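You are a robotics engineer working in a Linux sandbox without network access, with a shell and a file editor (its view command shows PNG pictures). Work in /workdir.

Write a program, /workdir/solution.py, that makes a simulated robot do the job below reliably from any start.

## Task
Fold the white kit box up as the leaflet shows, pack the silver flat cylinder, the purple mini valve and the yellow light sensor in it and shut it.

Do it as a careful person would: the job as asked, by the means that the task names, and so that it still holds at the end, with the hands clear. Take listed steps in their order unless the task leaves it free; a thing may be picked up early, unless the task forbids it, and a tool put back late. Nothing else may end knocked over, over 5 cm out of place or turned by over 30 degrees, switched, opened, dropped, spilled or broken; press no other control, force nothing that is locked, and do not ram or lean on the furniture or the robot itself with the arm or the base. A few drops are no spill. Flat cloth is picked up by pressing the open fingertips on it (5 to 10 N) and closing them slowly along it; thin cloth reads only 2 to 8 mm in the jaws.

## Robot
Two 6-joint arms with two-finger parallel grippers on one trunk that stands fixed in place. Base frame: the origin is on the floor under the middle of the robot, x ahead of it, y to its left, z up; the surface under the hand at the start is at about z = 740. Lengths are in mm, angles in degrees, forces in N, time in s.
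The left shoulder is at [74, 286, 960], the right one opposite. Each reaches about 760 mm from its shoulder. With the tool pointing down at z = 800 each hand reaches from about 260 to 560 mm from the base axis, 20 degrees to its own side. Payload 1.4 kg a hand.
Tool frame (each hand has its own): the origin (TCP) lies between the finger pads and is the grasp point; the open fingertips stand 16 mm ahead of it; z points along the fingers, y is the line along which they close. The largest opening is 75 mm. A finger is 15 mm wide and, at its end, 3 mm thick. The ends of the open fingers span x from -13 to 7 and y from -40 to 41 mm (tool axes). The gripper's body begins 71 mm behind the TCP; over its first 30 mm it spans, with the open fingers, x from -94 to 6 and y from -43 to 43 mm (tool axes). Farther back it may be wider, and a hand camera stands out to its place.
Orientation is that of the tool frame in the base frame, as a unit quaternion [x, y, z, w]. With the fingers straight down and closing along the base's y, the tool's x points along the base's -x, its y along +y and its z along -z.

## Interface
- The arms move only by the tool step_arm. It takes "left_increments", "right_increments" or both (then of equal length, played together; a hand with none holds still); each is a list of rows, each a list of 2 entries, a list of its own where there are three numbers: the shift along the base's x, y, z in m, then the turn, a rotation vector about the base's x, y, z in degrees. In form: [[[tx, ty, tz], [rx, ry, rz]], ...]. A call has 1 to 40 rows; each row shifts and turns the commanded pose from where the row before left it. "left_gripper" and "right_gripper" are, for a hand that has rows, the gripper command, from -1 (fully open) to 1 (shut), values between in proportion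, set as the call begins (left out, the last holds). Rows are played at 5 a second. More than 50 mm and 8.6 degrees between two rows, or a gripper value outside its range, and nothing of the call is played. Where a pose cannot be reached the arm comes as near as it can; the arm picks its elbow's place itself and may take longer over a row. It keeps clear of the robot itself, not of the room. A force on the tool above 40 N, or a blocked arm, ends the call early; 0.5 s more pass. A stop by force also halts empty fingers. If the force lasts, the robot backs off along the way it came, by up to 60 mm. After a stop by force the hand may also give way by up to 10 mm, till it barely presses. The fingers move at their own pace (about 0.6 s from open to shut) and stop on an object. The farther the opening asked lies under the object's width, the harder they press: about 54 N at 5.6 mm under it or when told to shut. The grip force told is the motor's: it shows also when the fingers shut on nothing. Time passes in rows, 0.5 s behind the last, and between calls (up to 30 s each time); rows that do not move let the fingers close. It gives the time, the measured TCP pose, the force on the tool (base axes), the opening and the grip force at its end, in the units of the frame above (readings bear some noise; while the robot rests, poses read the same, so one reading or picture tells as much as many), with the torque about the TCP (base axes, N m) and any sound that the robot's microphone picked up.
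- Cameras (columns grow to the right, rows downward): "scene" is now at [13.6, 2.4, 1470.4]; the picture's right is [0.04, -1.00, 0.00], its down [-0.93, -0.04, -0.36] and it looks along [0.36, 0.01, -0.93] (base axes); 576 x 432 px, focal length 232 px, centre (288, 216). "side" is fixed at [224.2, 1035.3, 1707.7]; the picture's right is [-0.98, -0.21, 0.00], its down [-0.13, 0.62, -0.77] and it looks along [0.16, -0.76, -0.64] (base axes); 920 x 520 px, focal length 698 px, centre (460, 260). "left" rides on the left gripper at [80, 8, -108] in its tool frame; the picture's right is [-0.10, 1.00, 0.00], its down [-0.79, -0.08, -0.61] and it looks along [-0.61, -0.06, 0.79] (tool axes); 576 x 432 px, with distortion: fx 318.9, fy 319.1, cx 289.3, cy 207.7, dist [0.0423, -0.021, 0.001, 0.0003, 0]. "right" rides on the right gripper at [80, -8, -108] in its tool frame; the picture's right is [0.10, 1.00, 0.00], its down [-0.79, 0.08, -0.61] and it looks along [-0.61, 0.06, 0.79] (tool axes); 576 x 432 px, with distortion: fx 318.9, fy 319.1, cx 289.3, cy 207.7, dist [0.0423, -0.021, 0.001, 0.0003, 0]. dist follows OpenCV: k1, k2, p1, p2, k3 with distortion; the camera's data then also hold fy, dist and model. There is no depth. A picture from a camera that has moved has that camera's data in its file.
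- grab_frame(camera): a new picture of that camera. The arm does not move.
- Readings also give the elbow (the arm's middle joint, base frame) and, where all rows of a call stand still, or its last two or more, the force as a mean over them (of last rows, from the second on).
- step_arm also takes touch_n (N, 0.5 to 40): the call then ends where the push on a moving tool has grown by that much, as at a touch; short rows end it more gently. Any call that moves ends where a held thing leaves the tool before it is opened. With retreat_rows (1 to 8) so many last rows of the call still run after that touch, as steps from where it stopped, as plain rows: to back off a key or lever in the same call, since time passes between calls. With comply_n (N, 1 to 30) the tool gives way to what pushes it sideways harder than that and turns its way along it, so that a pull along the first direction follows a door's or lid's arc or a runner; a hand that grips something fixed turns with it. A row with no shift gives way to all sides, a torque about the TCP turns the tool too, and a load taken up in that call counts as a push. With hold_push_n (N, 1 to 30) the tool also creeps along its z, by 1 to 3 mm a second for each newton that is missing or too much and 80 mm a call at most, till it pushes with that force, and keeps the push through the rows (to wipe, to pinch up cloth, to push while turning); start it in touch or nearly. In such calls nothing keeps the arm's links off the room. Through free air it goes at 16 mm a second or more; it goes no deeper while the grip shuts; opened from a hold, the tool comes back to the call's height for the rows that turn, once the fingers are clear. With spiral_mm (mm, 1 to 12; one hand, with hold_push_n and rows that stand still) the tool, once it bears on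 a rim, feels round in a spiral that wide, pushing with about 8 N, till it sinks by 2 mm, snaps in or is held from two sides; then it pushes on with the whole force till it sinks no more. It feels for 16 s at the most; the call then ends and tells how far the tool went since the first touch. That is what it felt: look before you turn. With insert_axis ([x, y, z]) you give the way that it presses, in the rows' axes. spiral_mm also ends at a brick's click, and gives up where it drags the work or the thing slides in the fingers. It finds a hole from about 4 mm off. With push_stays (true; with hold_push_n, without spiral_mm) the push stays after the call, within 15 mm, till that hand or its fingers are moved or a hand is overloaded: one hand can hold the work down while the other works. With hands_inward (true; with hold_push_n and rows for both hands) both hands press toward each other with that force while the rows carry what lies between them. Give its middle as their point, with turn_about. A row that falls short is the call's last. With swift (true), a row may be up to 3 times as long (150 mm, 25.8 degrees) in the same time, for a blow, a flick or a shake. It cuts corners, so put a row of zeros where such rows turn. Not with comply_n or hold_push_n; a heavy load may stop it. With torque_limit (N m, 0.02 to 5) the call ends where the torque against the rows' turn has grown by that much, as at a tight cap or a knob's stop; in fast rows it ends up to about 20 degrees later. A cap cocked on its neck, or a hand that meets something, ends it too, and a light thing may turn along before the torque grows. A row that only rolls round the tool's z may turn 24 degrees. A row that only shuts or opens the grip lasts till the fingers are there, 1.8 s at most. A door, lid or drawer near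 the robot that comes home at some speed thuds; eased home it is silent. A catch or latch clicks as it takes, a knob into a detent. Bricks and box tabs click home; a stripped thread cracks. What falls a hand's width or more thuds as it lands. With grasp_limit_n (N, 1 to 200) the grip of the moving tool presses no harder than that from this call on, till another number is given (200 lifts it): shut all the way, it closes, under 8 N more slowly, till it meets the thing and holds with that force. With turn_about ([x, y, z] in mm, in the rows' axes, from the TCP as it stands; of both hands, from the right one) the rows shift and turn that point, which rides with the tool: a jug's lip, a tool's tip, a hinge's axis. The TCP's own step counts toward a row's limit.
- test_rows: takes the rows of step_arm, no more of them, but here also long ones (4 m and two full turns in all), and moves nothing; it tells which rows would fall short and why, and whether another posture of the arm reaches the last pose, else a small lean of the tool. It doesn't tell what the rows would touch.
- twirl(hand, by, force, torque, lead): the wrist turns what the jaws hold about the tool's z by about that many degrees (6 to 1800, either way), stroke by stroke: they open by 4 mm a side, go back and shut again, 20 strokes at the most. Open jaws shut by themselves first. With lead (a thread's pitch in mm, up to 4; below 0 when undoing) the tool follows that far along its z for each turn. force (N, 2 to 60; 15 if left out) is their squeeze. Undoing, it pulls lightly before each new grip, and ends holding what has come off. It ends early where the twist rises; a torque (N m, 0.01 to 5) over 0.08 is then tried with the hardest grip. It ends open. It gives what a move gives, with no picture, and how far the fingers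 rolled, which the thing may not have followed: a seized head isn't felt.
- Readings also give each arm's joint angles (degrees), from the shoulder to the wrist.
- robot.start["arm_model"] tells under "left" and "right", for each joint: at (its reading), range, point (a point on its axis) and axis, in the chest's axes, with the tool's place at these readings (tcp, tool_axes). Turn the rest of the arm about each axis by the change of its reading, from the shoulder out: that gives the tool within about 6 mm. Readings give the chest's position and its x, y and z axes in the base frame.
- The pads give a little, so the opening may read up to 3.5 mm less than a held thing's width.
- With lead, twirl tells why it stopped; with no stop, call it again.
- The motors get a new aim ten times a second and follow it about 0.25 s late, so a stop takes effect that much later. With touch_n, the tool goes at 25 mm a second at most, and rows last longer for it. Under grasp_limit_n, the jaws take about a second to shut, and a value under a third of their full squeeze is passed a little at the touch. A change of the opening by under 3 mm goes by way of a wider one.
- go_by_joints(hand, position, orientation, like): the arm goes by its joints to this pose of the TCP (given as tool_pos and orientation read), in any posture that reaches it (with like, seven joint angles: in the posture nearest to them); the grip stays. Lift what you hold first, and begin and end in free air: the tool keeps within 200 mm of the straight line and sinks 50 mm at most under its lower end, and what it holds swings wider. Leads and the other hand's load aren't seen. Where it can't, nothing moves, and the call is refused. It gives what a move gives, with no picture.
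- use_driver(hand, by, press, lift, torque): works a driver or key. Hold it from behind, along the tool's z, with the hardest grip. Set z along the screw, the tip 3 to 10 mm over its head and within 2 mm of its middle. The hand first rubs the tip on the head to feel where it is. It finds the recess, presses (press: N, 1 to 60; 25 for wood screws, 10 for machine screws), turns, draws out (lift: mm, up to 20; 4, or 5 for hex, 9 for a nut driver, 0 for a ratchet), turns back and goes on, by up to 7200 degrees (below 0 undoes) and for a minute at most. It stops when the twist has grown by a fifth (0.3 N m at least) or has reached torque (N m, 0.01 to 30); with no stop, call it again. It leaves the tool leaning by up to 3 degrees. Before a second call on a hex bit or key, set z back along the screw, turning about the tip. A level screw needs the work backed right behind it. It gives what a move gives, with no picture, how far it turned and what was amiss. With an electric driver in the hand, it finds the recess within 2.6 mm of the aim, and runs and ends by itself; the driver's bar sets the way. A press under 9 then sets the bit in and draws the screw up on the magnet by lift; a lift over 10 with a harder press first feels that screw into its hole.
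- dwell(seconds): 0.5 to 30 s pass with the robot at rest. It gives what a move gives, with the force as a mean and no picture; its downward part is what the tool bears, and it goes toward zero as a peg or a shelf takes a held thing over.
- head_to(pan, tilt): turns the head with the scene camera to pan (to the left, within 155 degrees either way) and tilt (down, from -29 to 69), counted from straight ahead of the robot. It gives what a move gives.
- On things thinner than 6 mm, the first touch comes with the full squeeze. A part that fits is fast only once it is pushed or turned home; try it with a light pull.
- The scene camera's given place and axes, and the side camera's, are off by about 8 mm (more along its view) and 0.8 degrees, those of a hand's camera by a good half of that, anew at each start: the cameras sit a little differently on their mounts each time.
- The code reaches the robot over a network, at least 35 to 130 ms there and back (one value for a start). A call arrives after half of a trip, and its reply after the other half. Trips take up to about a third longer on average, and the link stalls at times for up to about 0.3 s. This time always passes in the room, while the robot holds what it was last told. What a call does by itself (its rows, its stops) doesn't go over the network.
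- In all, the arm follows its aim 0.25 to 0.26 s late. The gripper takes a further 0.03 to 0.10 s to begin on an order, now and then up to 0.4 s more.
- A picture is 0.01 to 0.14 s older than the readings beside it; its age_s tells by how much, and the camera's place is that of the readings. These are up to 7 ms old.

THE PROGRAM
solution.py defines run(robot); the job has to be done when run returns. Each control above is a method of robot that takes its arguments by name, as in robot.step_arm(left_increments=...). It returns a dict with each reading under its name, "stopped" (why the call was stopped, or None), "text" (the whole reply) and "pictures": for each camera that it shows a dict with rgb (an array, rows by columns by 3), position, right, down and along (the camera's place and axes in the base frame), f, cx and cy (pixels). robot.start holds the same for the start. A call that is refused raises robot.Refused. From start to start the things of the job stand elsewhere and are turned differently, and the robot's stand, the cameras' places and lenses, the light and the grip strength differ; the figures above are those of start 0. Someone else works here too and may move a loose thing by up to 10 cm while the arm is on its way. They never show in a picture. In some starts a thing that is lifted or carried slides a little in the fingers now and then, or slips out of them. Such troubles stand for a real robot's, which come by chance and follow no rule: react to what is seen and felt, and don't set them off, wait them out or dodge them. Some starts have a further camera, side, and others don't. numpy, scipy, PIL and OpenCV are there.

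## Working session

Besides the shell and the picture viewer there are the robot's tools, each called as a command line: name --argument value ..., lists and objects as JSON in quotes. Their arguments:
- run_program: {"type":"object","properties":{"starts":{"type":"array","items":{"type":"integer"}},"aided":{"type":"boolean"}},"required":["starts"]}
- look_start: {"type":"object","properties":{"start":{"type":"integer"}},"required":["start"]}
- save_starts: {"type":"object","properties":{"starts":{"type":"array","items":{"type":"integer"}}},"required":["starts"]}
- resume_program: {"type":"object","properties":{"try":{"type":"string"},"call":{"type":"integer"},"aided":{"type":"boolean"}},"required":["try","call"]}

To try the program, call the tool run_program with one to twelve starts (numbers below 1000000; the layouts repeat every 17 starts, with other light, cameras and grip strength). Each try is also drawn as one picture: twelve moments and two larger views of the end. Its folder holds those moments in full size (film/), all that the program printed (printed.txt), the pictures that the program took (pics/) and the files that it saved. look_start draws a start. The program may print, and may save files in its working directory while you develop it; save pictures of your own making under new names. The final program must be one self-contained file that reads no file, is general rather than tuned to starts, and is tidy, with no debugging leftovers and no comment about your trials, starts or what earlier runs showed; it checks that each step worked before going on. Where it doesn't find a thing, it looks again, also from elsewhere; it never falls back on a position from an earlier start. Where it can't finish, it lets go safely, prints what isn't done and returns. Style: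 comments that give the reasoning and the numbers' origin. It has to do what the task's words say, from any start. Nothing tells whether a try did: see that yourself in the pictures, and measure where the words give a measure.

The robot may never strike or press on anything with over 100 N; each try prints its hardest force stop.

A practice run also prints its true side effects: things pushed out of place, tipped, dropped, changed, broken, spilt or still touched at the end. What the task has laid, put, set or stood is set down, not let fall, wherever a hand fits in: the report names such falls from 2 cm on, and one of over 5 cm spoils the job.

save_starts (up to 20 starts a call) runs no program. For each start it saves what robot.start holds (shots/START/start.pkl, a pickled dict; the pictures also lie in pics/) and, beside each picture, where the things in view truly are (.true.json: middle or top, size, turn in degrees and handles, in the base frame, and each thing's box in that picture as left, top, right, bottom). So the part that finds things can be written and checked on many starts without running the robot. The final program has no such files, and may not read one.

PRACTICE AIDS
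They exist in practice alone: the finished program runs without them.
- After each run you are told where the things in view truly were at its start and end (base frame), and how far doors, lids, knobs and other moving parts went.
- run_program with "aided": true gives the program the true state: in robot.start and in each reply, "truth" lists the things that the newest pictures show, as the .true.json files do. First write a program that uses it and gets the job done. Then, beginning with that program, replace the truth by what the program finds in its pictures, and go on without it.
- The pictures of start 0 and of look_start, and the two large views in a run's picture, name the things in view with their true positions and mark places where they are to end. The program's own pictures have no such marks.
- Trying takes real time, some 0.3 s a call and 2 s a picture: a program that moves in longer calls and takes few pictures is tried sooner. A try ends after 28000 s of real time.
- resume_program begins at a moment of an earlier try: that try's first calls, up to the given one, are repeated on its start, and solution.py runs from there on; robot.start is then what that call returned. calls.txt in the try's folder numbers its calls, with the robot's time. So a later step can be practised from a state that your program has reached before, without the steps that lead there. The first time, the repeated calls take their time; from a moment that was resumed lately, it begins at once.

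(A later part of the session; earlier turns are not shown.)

```bash
cd /workdir && cat src/1_geometry.py src/2_box.py src/3_vision.py
```

```text
"""Fold the white kit box from its flat blank, pack three parts in it and shut it.

The arms are soft and read their pose some degrees wrong, so the program first calibrates them on
the blank, whose outline is known. It slides the blank to where both hands reach it well and
follows the leaflet: sides, ears, front wall, inner wall, back wall and lid, wings and flap; then
it packs and shuts. One hand pins the card while the other folds. Card springs back by about half,
so a crease that has to stay is folded well past its place and held there. Each step is checked
with a camera, the jaws or the microphone, and is begun anew if it has not worked.

Units are mm, degrees and N. A pose is a place p and a matrix R whose columns are the axes.
"""
import copy
from contextlib import suppress
from functools import lru_cache
from itertools import product

import cv2
import numpy as np
from scipy.ndimage import label, map_coordinates, median_filter, minimum_filter1d
from scipy.optimize import least_squares
from scipy.spatial.transform import Rotation

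TABLE = 740.0                       # height of the table top
SIDE = {'left': 1, 'right': -1}     # sign of y on each hand's side
OTHER = {'left': 'right', 'right': 'left'}
UP = np.array([0.0, 0.0, 1.0])
ZERO = np.zeros(3)


class Setback(Exception):
    """A move was stopped or something was not seen: the step has to be begun anew."""


class Slip(Setback):
    """A move was stopped because something left the jaws."""


# ---------------------------------------------------------------------------------------------
# Rotations and the arms' kinematics
# ---------------------------------------------------------------------------------------------

def rotation(vector):
    return cv2.Rodrigues(np.radians(np.asarray(vector, float)))[0]


def rotation_vector(R):
    return np.degrees(Rotation.from_matrix(R).as_rotvec())


def rot_x(angle):
    return rotation([angle, 0, 0])


def rot_y(angle):
    return rotation([0, angle, 0])


def rot_z(angle):
    return rotation([0, 0, angle])


def sin(angle):
    return np.sin(np.radians(angle))


def cos(angle):
    return np.cos(np.radians(angle))


def heading(vector):
    return np.degrees(np.arctan2(vector[1], vector[0]))


def wrap(angle, period=360):
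    return (angle + period / 2) % period - period / 2


def length(vector):
    return np.linalg.norm(vector, axis=-1)


DOWN = np.diag([-1.0, 1.0, -1.0])   # fingers straight down, closing along y
TIP = 16.0                          # the fingertips stand this far ahead of the TCP
WRIST = np.array([-44, 0, -166.3])  # where the wrist's last two axes meet, in tool axes


def tool(toward, tilt=0, roll=0):
    """Tool axes with the fingers leaning by tilt toward a heading; the camera trails at roll 0."""
    return rot_z(toward) @ rot_y(-tilt) @ DOWN @ rot_z(roll)


# Links and joint ranges are those of robot.start["arm_model"], without its third joint, which
# never moves. The elbow is kept from its last 20 degrees, where the arm is all but straight.
JOINT_RANGE = np.array([[-148, 173], [-88, 118], [20, 175], [-88, 88], [2, 178], [-118, 118]])


def shoulder(hand):
    return np.array([60.0, 300.0 * SIDE[hand], 960.0])


def forward(hand, q):
    """The TCP's place, its axes and the Jacobian (mm and radians) at joint angles q."""
    s = SIDE[hand]
    chain = (([0, 0, -s], q[0], [20, 0, 0]), ([0, 1, 0], q[1], [0, 0, 264]),
             ([0, 1, 0], q[2] - 90, [245, 0, 60]), ([0, 1, 0], q[3], [74, 0, 0]),
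             ([0, 0, s], q[4] - 90, [0, 0, 0]), ([-s, 0, 0], q[5], [166.3, 0, -44]))
    p, R, axes, pivots = shoulder(hand), np.eye(3), [], []
    for axis, angle, link in chain:
        axes.append(R @ axis)
        pivots.append(p)
        R = R @ rotation(np.array(axis) * angle)
        p = p + R @ link
    jacobian = np.vstack([np.cross(axes, p - np.array(pivots)).T, np.transpose(axes)])
    return p, R @ [[0, 0, 1], [0, 1, 0], [-1, 0, 0]], jacobian


def inverse(hand, p, R):
    """Joint angles for a pose of the TCP, elbow up; None beyond the arm's reach."""
    s, x, z = SIDE[hand], R[:, 0], R[:, 2]
    wrist = p + R @ WRIST - shoulder(hand)
    out = rot_z(heading(wrist))[:, 0]
    pitch = np.degrees(np.arctan2(-z[2], z @ out))
    yaw = np.degrees(np.arcsin(np.clip(z @ np.cross(UP, out), -1, 1)))
    r, h = wrist @ out - 20 - 74 * cos(pitch), wrist[2] + 74 * sin(pitch)
    upper, fore, span = 264.0, np.hypot(245, 60), np.hypot(r, h)
    if not upper - fore < span < upper + fore:
        return None
    elbow = np.degrees(np.arccos((upper**2 + fore**2 - span**2) / (2 * upper * fore)))
    rise = heading([r, h]) + np.degrees(np.arccos((upper**2 + span**2 - fore**2)
                                                  / (2 * upper * span)))
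    slope = rise - 180 + elbow - heading([245, 60])
    unrolled = -(out * sin(pitch) + UP * cos(pitch))
    roll = heading([unrolled @ x, np.cross(unrolled, x) @ z])
    return np.array([-s * heading(wrist), 90 - rise, rise - slope, pitch + slope,
                     90 + s * yaw, -s * roll])


@lru_cache(maxsize=None)
def hand_points(gap):
    """Points 13 mm apart or less on the hand's outside, in tool axes, without the fingers' ends.

    A finger is a triangular plate that is straight on the camera's side and thickens toward its
    root; its measures are from the hand camera's pictures, the body's from the task's text.
    """
    points = []
    for z in np.arange(-8, -70, -12):
        back = np.interp(-z, [1, 22, 39, 49, 54], [-20, -40, -60, -80, -105])
        outer = gap / 2 + np.interp(-z, [0, 20, 38, 54], [8, 15, 22, 30])
        points += [(x, y, z) for x in np.linspace(back, 6.5, int(-back / 13) + 3)
                   for y in (-outer, -gap / 2, gap / 2, outer)]
    points += [(x, y, z) for x in np.linspace(-94, 6, 9) for y in np.linspace(-43, 43, 8)
               for z in (-71, -86, -101)]
    points += [(-44 + 32 * cos(a), 32 * sin(a), z) for a in range(0, 360, 24)
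               for z in range(-113, -200, -13)]
    points += [(x, y, z) for x in (20, 33, 46, 59, 70, 80, 91, 102) for y in (-24, -12, 0, 12, 24)
               for z in ((-98, -110, -120, -130) if x >= 70 else (-120,))]
    return np.array(points, float)


# ---------------------------------------------------------------------------------------------
# The box: flat panels on hinges
# ---------------------------------------------------------------------------------------------
# The box's axes start in the middle of its floor: v runs toward the lid and u across, away from
# the robot. Names with + lie at +u. The outline was measured in hand-camera pictures of the blank.

CARD = 3.0      # the card's thickness; the hinges lie in its middle plane


def make_panels():
    """name: (parent, outline in the flat blank, a point on the hinge, direction away from it)"""
    def both(half):
        return half + [(-u, v) for u, v in half[::-1]]

    panels = {
        'base': (None, both([(91.5, -81.5), (91.5, 81.5)]), (0, 0), (0, 1)),
        'back': ('base', both([(92, 81.5), (92, 129.7)]), (0, 81.5), (0, 1)),
        'lid': ('back', both([(87.8, 129.7), (87.8, 282.5)]), (0, 129.7), (0, 1)),
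        'flap': ('lid', both([(83, 282.5), (71, 323.5)]), (0, 282.5), (0, 1)),
        'front': ('base', both([(92.3, -129.6), (92.3, -81.5)]), (0, -81.5), (0, -1)),
        'top': ('front', both([(88, -136.3), (88, -129.6)]), (0, -129.6), (0, -1)),
        'inner': ('top', both([(28, -182.8), (30, -185.8), (60, -185.8), (62, -182.8),
                               (86, -182.8), (88, -136.3)]), (0, -136.3), (0, -1))}
    side = [(91.5, -78.2), (140, -78.2), (140, 78.2), (91.5, 78.2)]
    front_ear = [(95, -138.7), (128, -138.7), (138, -118.7), (138, -78.2), (95, -78.2)]
    back_ear = [(95, 78.2), (138, 78.2), (138, 113.7), (128, 134.1), (95, 134.1)]
    wing = [(87, 136.2), (96.4, 138.3), (107, 146.7), (118, 161.7), (127.6, 180.4),
            (127.6, 261.4), (87, 277.5)]
    for s in (1, -1):
        for kind, parent, outline, hinge, way in (
                ('side', 'base', side, (91.5 * s, 0), (s, 0)),
                ('front ear', named('side', s), front_ear, (0, -78.2), (0, -1)),
                ('back ear', named('side', s), back_ear, (0, 78.2), (0, 1)),
                ('wing', 'lid', wing, (87 * s, 0), (s, 0))):
            panels[named(kind, s)] = (parent, [(s * u, v) for u, v in outline][::s], hinge, way)
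    return panels


def named(kind, s):
    return kind + ('+' if s > 0 else '-')


PANELS = make_panels()
NAMES = list(PANELS)


def make_rim():
    """Points every 4 mm round each panel and both slots, on both faces of the card.

    Returns their places, their outward directions, their faces (+-1), their panels' numbers and
    the numbers of the panels beyond (-1 where the card is cut).
    """
    loops = [(name, PANELS[name][1]) for name in NAMES]
    loops += [('base', [(u, -73.2), (u + 36, -73.2), (u + 36, -77.7), (u, -77.7)])
              for u in (27, -63)]
    rows = []
    for name, loop in loops:
        loop = np.array(loop, float)
        for a, b in zip(loop, np.roll(loop, -1, 0)):
            size = length(b - a)
            if size < 6:
                continue
            out = np.array([b[1] - a[1], a[0] - b[0]]) / size
            for t in np.linspace(2.5 / size, 1 - 2.5 / size, max(2, int(size / 4))):
                x = a + t * (b - a)
                beyond = [i for i, other in enumerate(NAMES) if other != name and cv2.pointPolygonTest(
                    np.float32(PANELS[other][1]), tuple(x + 1.2 * out), False) > 0] + [-1]
                rows += [(*x, face * CARD / 2, *out, 0, face, NAMES.index(name), beyond[0])
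                         for face in (1, -1)]
    rows = np.array(rows)
    return rows[:, :3], rows[:, 3:6], rows[:, 6], rows[:, 7].astype(int), rows[:, 8].astype(int)


def make_hull(outline):
    """The outward normals and offsets of an outline's convex hull."""
    corners = cv2.convexHull(np.float32(outline))[:, 0]
    sides = np.roll(corners, -1, 0) - corners
    normals = np.c_[sides[:, 1], -sides[:, 0]] / length(sides)[:, None]
    return normals, (normals * corners).sum(1)


RIM_AT, RIM_OUT, RIM_FACE, RIM_PANEL, RIM_BEYOND = make_rim()
HULLS = [make_hull(PANELS[name][1]) for name in NAMES]


class Box:
    """Where the box lies and how far each hinge is folded up (0 is flat)."""

    def __init__(self, x, y, yaw, angle=None):
        self.p, self.R = np.array([x, y, TABLE + CARD / 2]), rot_z(yaw)
        self.angle = dict(angle or dict.fromkeys(NAMES, 0.0))

    @property
    def place(self):
        return np.array([self.p[0], self.p[1], heading(self.R[:, 0])])

    def bent(self, angles):
        box = copy.copy(self)
        box.angle = {**self.angle, **angles}
        return box

    def moved(self, change, pivot, hinges=()):
        """Shifted by change[:3], turned by change[3:6] about pivot, and bent by the rest."""
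        box = self.bent({name: self.angle[name] + a for name, a in zip(hinges, change[6:])})
        turn = rotation(change[3:6])
        box.p, box.R = pivot + turn @ (self.p - pivot) + change[:3], turn @ self.R
        return box

    def frames(self):
        """For each panel, the R and p that take points of the flat blank to the room."""
        frames = {None: (self.R, self.p)}
        for name, (parent, _, (u, v), (du, dv)) in PANELS.items():
            R, p = frames[parent]
            turned = R @ rotation(np.array([dv, -du, 0]) * self.angle[name])
            frames[name] = (turned, p + (R - turned) @ [u, v, 0])
        return tuple(np.array([frames[name][k] for name in NAMES]) for k in (0, 1))

    def spot(self, name, point):
        """Where a point of the flat blank is now, and its panel's axes."""
        R, p = (each[NAMES.index(name)] for each in self.frames())
        return p + R @ point, R

    def rim(self, numbers):
        R, p = (each[RIM_PANEL[numbers]] for each in self.frames())
        return np.einsum('nij,nj->ni', R, RIM_AT[numbers]) + p

    def outlines(self):
        return [np.c_[PANELS[name][1], np.zeros(len(PANELS[name][1]))] @ R.T + p
                for name, R, p in zip(NAMES, *self.frames())]

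    def distance(self, points):
        """About how near the points come to the card."""
        nearest = np.inf
        for R, p, (normals, offsets) in zip(*self.frames(), HULLS):
            local = (points - p) @ R
            beside = np.maximum((local[:, :2] @ normals.T - offsets).max(1), 0)
            nearest = min(nearest, np.hypot(beside, local[:, 2]).min())
        return nearest - CARD / 2

    def at(self, point, R=DOWN, force=ZERO):
        """A way point given in the box's axes, with its height counted from the table."""
        return self.p + self.R @ (point - UP * CARD / 2), self.R @ R, self.R @ force

    def local(self, p):
        return (p - self.p) @ self.R + UP * CARD / 2


# ---------------------------------------------------------------------------------------------
# Pictures
# ---------------------------------------------------------------------------------------------

# name: (colour class, length, width and height of the part's body, without rod or plug)
PARTS = {'purple mini valve': ('purple', (70, 25, 18)),
         'yellow light sensor': ('yellow', (50, 32, 18)),
         'silver flat cylinder': ('metal', (50, 36, 19))}


def block(xs, ys, zs):
    return np.array(list(product(xs, ys, zs)), float)


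class View:
    """One picture with its camera."""

    def __init__(self, picture):
        self.p = np.array(picture['position'], float)
        u, _, vt = np.linalg.svd(np.transpose([picture[k] for k in ('right', 'down', 'along')]))
        self.R = u @ vt
        self.pivot = self.p         # the point about which the camera's axes are uncertain
        self.focal = np.array([picture['f'], picture.get('fy', picture['f'])], float)
        self.centre = np.array([picture['cx'], picture['cy']], float)
        self.distortion = np.array(picture.get('dist', np.zeros(5)), float)
        rgb = cv2.GaussianBlur(np.float32(picture['rgb']), (0, 0), 0.7)
        self.light = rgb.max(2)
        # Blue less some red is high on the card and low on wood and on the card's brown cuts.
        self.white = (rgb[..., 2] - rgb[..., 0] / 2) / (cv2.blur(self.light, (11, 11)) + 20)
        # The grippers and the robot's plate are broad black patches; a cut edge is a thin one.
        black = np.uint8(self.light < 0.36 * np.percentile(self.light, 95))
        broad = cv2.morphologyEx(black, cv2.MORPH_OPEN, np.ones((9, 9), np.uint8))
        self.hidden = cv2.dilate(broad, np.ones((7, 7), np.uint8)) > 0
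        self.colour = self.classify(np.log(rgb + 4))

    @staticmethod
    def classify(log_rgb):
        """Colour classes, from log ratios to the table's wood, which takes out light and cast.

        Against the wood, blue over green reads +0.27 on card and metal, +0.7 on the valve and
        -1.0 on the sensor; the card is 0.24 brighter.
        """
        red, green, blue = np.moveaxis(log_rgb, 2, 0)
        red, blue = red - green, blue - green
        wood = (abs(red - 0.15) < 0.12) & (abs(blue + 0.36) < 0.17) & (green > 4.2)
        if wood.sum() > 500:
            red, green, blue = (each - np.median(each[wood]) for each in (red, green, blue))
        else:
            red, green, blue = red - 0.13, green - 5.1, blue + 0.32
        purple = (blue > 0.48) & (red > -0.08)
        neutral = (blue > 0.13) & ~purple
        return {'wood': (abs(blue + 0.03) < 0.16) & (abs(red) < 0.15) & (green > -0.8),
                'yellow': blue < -0.45, 'purple': purple,
                'card': neutral & (green > -0.2), 'grey': neutral & (green <= -0.2),
                'black': green < -0.8}

    def project(self, points):
        X = (points - self.p) @ self.R
        depth = np.maximum(X[..., 2], 1e-3)
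        x, y = X[..., 0] / depth, X[..., 1] / depth
        r = np.minimum(x * x + y * y, 2.5)
        k1, k2, p1, p2, k3 = self.distortion
        radial = 1 + r * (k1 + r * (k2 + r * k3))
        return self.centre + self.focal * np.stack(
            [x * radial + 2 * p1 * x * y + p2 * (r + 2 * x * x),
             y * radial + p1 * (r + 2 * y * y) + 2 * p2 * x * y], -1)

    def on_table(self, image, xs, ys):
        """The image as it falls on the table top: rows are xs, columns ys."""
        x, y = np.meshgrid(xs, ys, indexing='ij')
        pixels = np.float32(np.clip(self.project(np.dstack([x, y, 0 * x + TABLE])), -9, 9999))
        return cv2.remap(np.float32(image), pixels[..., 0], pixels[..., 1], cv2.INTER_LINEAR)

    def search(self, score, solids, centre, reach, yaws, step, ring, allowed=None):
        """Slide a thing's silhouette over the table. Returns the best (x, y, yaw) and its worth.

        solids are sets of points whose hulls make up the thing, about its foot's middle. The
        worth is the score inside the silhouette, less that in a ring round it, per area.
        """
        shadows = []
        for yaw in yaws:
            rays = [solid @ rot_z(yaw).T + [*centre, TABLE] - self.p for solid in solids]
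            shadows.append([(self.p + ray * (TABLE - self.p[2]) / ray[:, 2:])[:, :2] - centre
                            for ray in rays])
        ring = int(np.ceil(ring / step))
        half = int(max(abs(s).max() for each in shadows for s in each) / step) + ring + 1
        span = int(reach / step)
        line = step * np.arange(-span - half, span + half + 1)
        field = self.on_table(score, centre[0] + line, centre[1] + line)
        x, y = np.meshgrid(centre[0] + line[half:-half], centre[1] + line[half:-half], indexing='ij')
        barred = 0 if allowed is None else 9 * ~allowed(x, y)
        best = (-np.inf, None)
        for yaw, shadow in zip(yaws, shadows):
            mask = np.zeros((2 * half + 1,) * 2, np.float32)
            for points in shadow:
                corners = np.int32(np.round(16 * (points[:, ::-1] / step + half)))
                cv2.fillConvexPoly(mask, cv2.convexHull(corners), 1, shift=4)
            template = 2 * mask - cv2.dilate(mask, np.ones((2 * ring + 1,) * 2, np.uint8))
            worth = cv2.matchTemplate(field, template, cv2.TM_CCORR) / mask.sum() - barred
            k = np.unravel_index(worth.argmax(), worth.shape)
            if worth[k] > best[0]:
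                best = (worth[k], np.array([x[k], y[k], yaw]))
        return best[1], best[0]

    def find_box(self, angles, centre, reach, yaws):
        """The box, bent as given, from its silhouette on the wood; None if it isn't there."""
        solids = [points - UP * TABLE for points in Box(0, 0, 0, angles).outlines()]
        score = 1.0 * (self.colour['card'] | self.colour['grey']) - self.colour['wood']
        place, worth = self.search(score * ~self.hidden, solids, centre, reach, yaws, 4, 16)
        if worth < 0.6:
            return None
        fit = self.fit(Box(*place, angles), (6, 4, 3), [10, 10, 0.01, 0.01, 0.01, 4], own_pivot=True)
        return Box(*fit.box.place, angles)

    def find_part(self, name, centre, reach, allowed=None, ignore=False):
        """(x, y, yaw) of a part's body within reach of centre; None if it isn't there."""
        colour, (long, wide, high) = PARTS[name]
        c = self.colour

        def filtered(mask, how, width):
            pixels = int(width * self.focal[0] / length(self.p - [*centre, TABLE])) | 1
            kernel = cv2.getStructuringElement(cv2.MORPH_ELLIPSE, (max(pixels, 3),) * 2)
            return cv2.morphologyEx(np.uint8(mask), how, kernel) > 0

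        foreign = np.any([c[k] for k in ('wood', 'yellow', 'purple') if k != colour], 0)
        if colour == 'metal':
            # Metal is as grey as card in the shade, but its black grooves lie under 10 mm apart.
            contrast = cv2.morphologyEx(np.log(self.light + 4), cv2.MORPH_GRADIENT, np.ones((3, 3)))
            own = filtered(contrast > 0.2, cv2.MORPH_CLOSE, 10) & ~foreign
            score = rough_score = 1.3 * own - 0.3 - 0.7 * foreign
            # The cylinder's sides mirror the table, so only its top and its rod are seen.
            solids = [block((-long / 2, long / 2), (-wide / 2, wide / 2), (high - 2, high)),
                      block((long / 2, long / 2 + 18), (-4, 4), (6, 14))]
        else:
            # The valve's black coil and its label count toward its silhouette; the robot doesn't.
            own = c[colour]
            coil = c['black'] & ~filtered(c['black'], cv2.MORPH_OPEN, 36)
            score = 1.0 * (filtered(own, cv2.MORPH_CLOSE, 16) | coil & (colour == 'purple')) - foreign
            rough_score = score / 5 + 0.8 * own
            solids = [block((-long / 2, long / 2), (-wide / 2, wide / 2), (0, high))]
        heed = np.logical_not(ignore)
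        rough, worth = self.search(rough_score * heed, solids, centre, reach,
                                   range(0, 180 * len(solids), 15), 3, 6, allowed)
        # Stripes alone are worth up to 0.75 on the valve's label or among the box's walls.
        if worth < (0.28 if colour != 'metal' else 0.8 if reach > 50 else 0.55):
            return None
        return self.search(score * heed, solids, rough[:2], 18, rough[2] + np.arange(-24, 25, 3), 1, 6)[0]

    def visible_rim(self, box):
        """The rim points at which this camera should see white end: their numbers, their pixels
        and normals that point away from the white."""
        R, p = box.frames()
        points = box.rim(np.arange(len(RIM_AT)))
        rays = (self.p - points) / length(self.p - points)[:, None]
        up = R[RIM_PANEL, :, 2] * RIM_FACE[:, None]
        out = np.einsum('nij,nj->ni', R[RIM_PANEL], RIM_OUT)
        face = (up * rays).sum(1) > 0.12
        cut = (RIM_BEYOND < 0) & ((out * rays).sum(1) > 0.2)
        # A crease shows as an edge only where the panel beyond it is turned away.
        ends = (RIM_BEYOND < 0) | ((R[RIM_BEYOND, :, 2] * rays).sum(1) * RIM_FACE < 0)
        pixels = self.project(points)
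        inside = ((pixels > 3) & (pixels < np.array(self.light.shape[::-1]) - 4)).all(1)
        seen = np.nonzero((face & ends | cut) & inside & ((points - self.p) @ self.R[:, 2] > 40))[0]
        seen = seen[~self.hidden[tuple(np.int32(pixels[seen, ::-1].T + 0.5))]]
        covered, backed = np.zeros((2, len(seen)), bool)
        for i, (normals, offsets) in enumerate(HULLS):
            a, b = (self.p - p[i]) @ R[i], (points[seen] - p[i]) @ R[i]
            share = a[2] / (a[2] - b[:, 2] + 1e-9)
            hit = a[:2] + (b[:, :2] - a[:2]) * share[:, None]
            meets = ((hit @ normals.T - offsets).max(1) < 1) & (RIM_PANEL[seen] != i) & (share > 0)
            covered |= meets & (share < 1)
            backed |= meets & (share > 1) & (RIM_BEYOND[seen] != i)
        # A brown cut stands out against card on either side; a white face against the table.
        seen = seen[~covered & np.where(backed, cut[seen], face[seen])]
        points, pixels, up, out = points[seen], pixels[seen], up[seen], out[seen]
        along = self.project(points + np.cross(up, out)) - pixels
        normal = np.c_[along[:, 1], -along[:, 0]] / (length(along)[:, None] + 1e-9)
        away = self.project(points + np.where(cut[seen, None], -up, out)) - pixels
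        return seen, pixels, normal * np.sign((away * normal).sum(1))[:, None]

    def match(self, box, reach):
        """For each visible rim point, the place within reach pixels where the white ends."""
        numbers, pixels, normals = self.visible_rim(box)
        steps = np.arange(-reach - 1, reach + 1.01, 0.5)
        rays = (pixels[:, None] + steps[None, :, None] * normals[:, None])[..., ::-1].T
        white = map_coordinates(self.white, rays, order=1, cval=np.nan).T
        drop = np.nan_to_num(white[:, :-4] - white[:, 4:])
        drop[map_coordinates(self.hidden, rays, order=0).T[:, 2:-2]] = 0
        steps = steps[2:-2]
        # Among clear edges the nearest is taken rather than the strongest.
        merit = np.minimum(drop, 0.2 + drop / 10) * (1 - 0.3 * (steps / reach)**2)
        k = np.clip(merit.argmax(1), 1, len(steps) - 2)
        a, b, c = (drop[np.arange(len(k)), k + d] for d in (-1, 0, 1))
        offset = steps[k] + 0.5 * np.clip(0.5 * (a - c) / np.minimum(a - 2 * b + c, -1e-6), -1, 1)
        found = b > 0.05
        return numbers[found], (pixels + offset[:, None] * normals)[found], normals[found], numbers

    def fit(self, box, reaches, doubt, hinges=(), own_pivot=False):
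        """Move and bend the box until its rim lies on the picture's edges.

        doubt holds the expected errors of the shift, the turn and each hinge.
        """
        pivot = box.p if own_pivot else self.pivot
        change = np.zeros(6 + len(hinges))
        weight = prior = np.diag(1 / np.square(doubt))
        hits = sought = np.zeros(0, int)
        for reach in reaches:
            numbers, pixels, normals, sought = self.match(box.moved(change, pivot, hinges), reach)
            if len(numbers) < 8:
                break

            def misses(trial):
                shown = self.project(box.moved(trial, pivot, hinges).rim(numbers))
                return ((shown - pixels) * normals).sum(1)

            miss, step = misses(change), np.zeros(len(change))
            slope = np.transpose([(misses(change + d) - miss) * 20 for d in np.eye(len(change)) / 20])
            for _ in range(6):      # least squares, reweighted against false matches
                trust = 0.25 / (max(0.5, reach / 5)**2 + (miss + slope @ step)**2)
                weight = slope.T @ (trust[:, None] * slope) + prior
                step = -np.linalg.solve(weight, slope.T @ (trust * miss) + prior @ change)
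            change = change + step
            hits = numbers[abs(miss + slope @ step) < 1.2]
        return Fit(box.moved(change, pivot, hinges), np.linalg.inv(weight), hits, sought)


class Fit:
    """A box fitted to a picture, with the numbers of the rim points sought and found."""

    def __init__(self, box, covariance, hits, sought):
        self.box, self.covariance, self.hits, self.sought = box, covariance, hits, sought
        self.share = len(hits) / max(len(sought), 1)
        self.support = len(hits) - 0.35 * len(sought)


class Table:
    """What the scene camera shows of the table: its near edge, bare wood and what stands behind."""
    XS, YS = np.arange(120, 1000, 4.0), np.arange(-800, 800, 4.0)

    def __init__(self, view, box):
        wood = view.on_table(view.colour['wood'], self.XS, self.YS) > 0.5
        card = np.zeros(wood.shape, np.uint8)
        for outline in box.outlines():
            corners = (outline[:, 1::-1] - [self.YS[0], self.XS[0]]) / 4
            cv2.fillConvexPoly(card, cv2.convexHull(np.int32(corners + 0.5)), 1)
        # Whatever is smaller than 90 mm one way is a loose part, and the table goes on under it.
        top = cv2.morphologyEx(np.uint8(wood) | card, cv2.MORPH_OPEN, np.ones((3, 3), np.uint8))
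        top = cv2.morphologyEx(top, cv2.MORPH_CLOSE, np.ones((15, 15), np.uint8))
        pieces = label(top)[0]
        self.top = pieces == np.bincount(pieces[card > 0]).argmax()
        first = self.top.argmax(0)
        # The table's front face adds 7 mm of wood. Where the robot's plate hides the near edge,
        # this is the plate's rim, which errs safe.
        self.edge = np.median(self.XS[first[self.top.any(0) & (abs(self.YS) < 420)]]) + 7
        self.top[self.XS < self.edge] = False
        start = np.searchsorted(self.XS, self.edge + 40)
        ends = np.argmin(np.vstack([self.top[start:], np.zeros(len(self.YS), bool)]), 0)
        far = np.where(ends > 10, self.XS[start + ends - 1], 999)
        self.far = minimum_filter1d(median_filter(far, 15), 5)
        self.inland = 4 * cv2.distanceTransform(np.uint8(self.top), cv2.DIST_L2, 5)

    def inside(self, x, y):
        """How far inside the free table top a place lies."""
        return map_coordinates(self.inland, [(np.atleast_1d(x) - self.XS[0]) / 4,
                                             (np.atleast_1d(y) - self.YS[0]) / 4], order=1)

    def clearance(self, points):
        """How near the points come to the leaflet, which leans back 27 degrees, or to the plate.

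        The robot's plate reaches to x = 160 between z = 816 and 866; the robot refuses to bring a
        hand nearer to it than about 20 mm.
        """
        x, y, z = points.T
        leaflet = (np.interp(y, self.YS, self.far) + 0.45 * (z - TABLE) - x).min()
        plate = np.hypot(np.maximum(x - 160, 0), np.maximum(abs(z - 841) - 25, 0))
        return min(leaflet, np.hypot(plate, np.maximum(abs(y) - 435, 0)).min() - 20)
```

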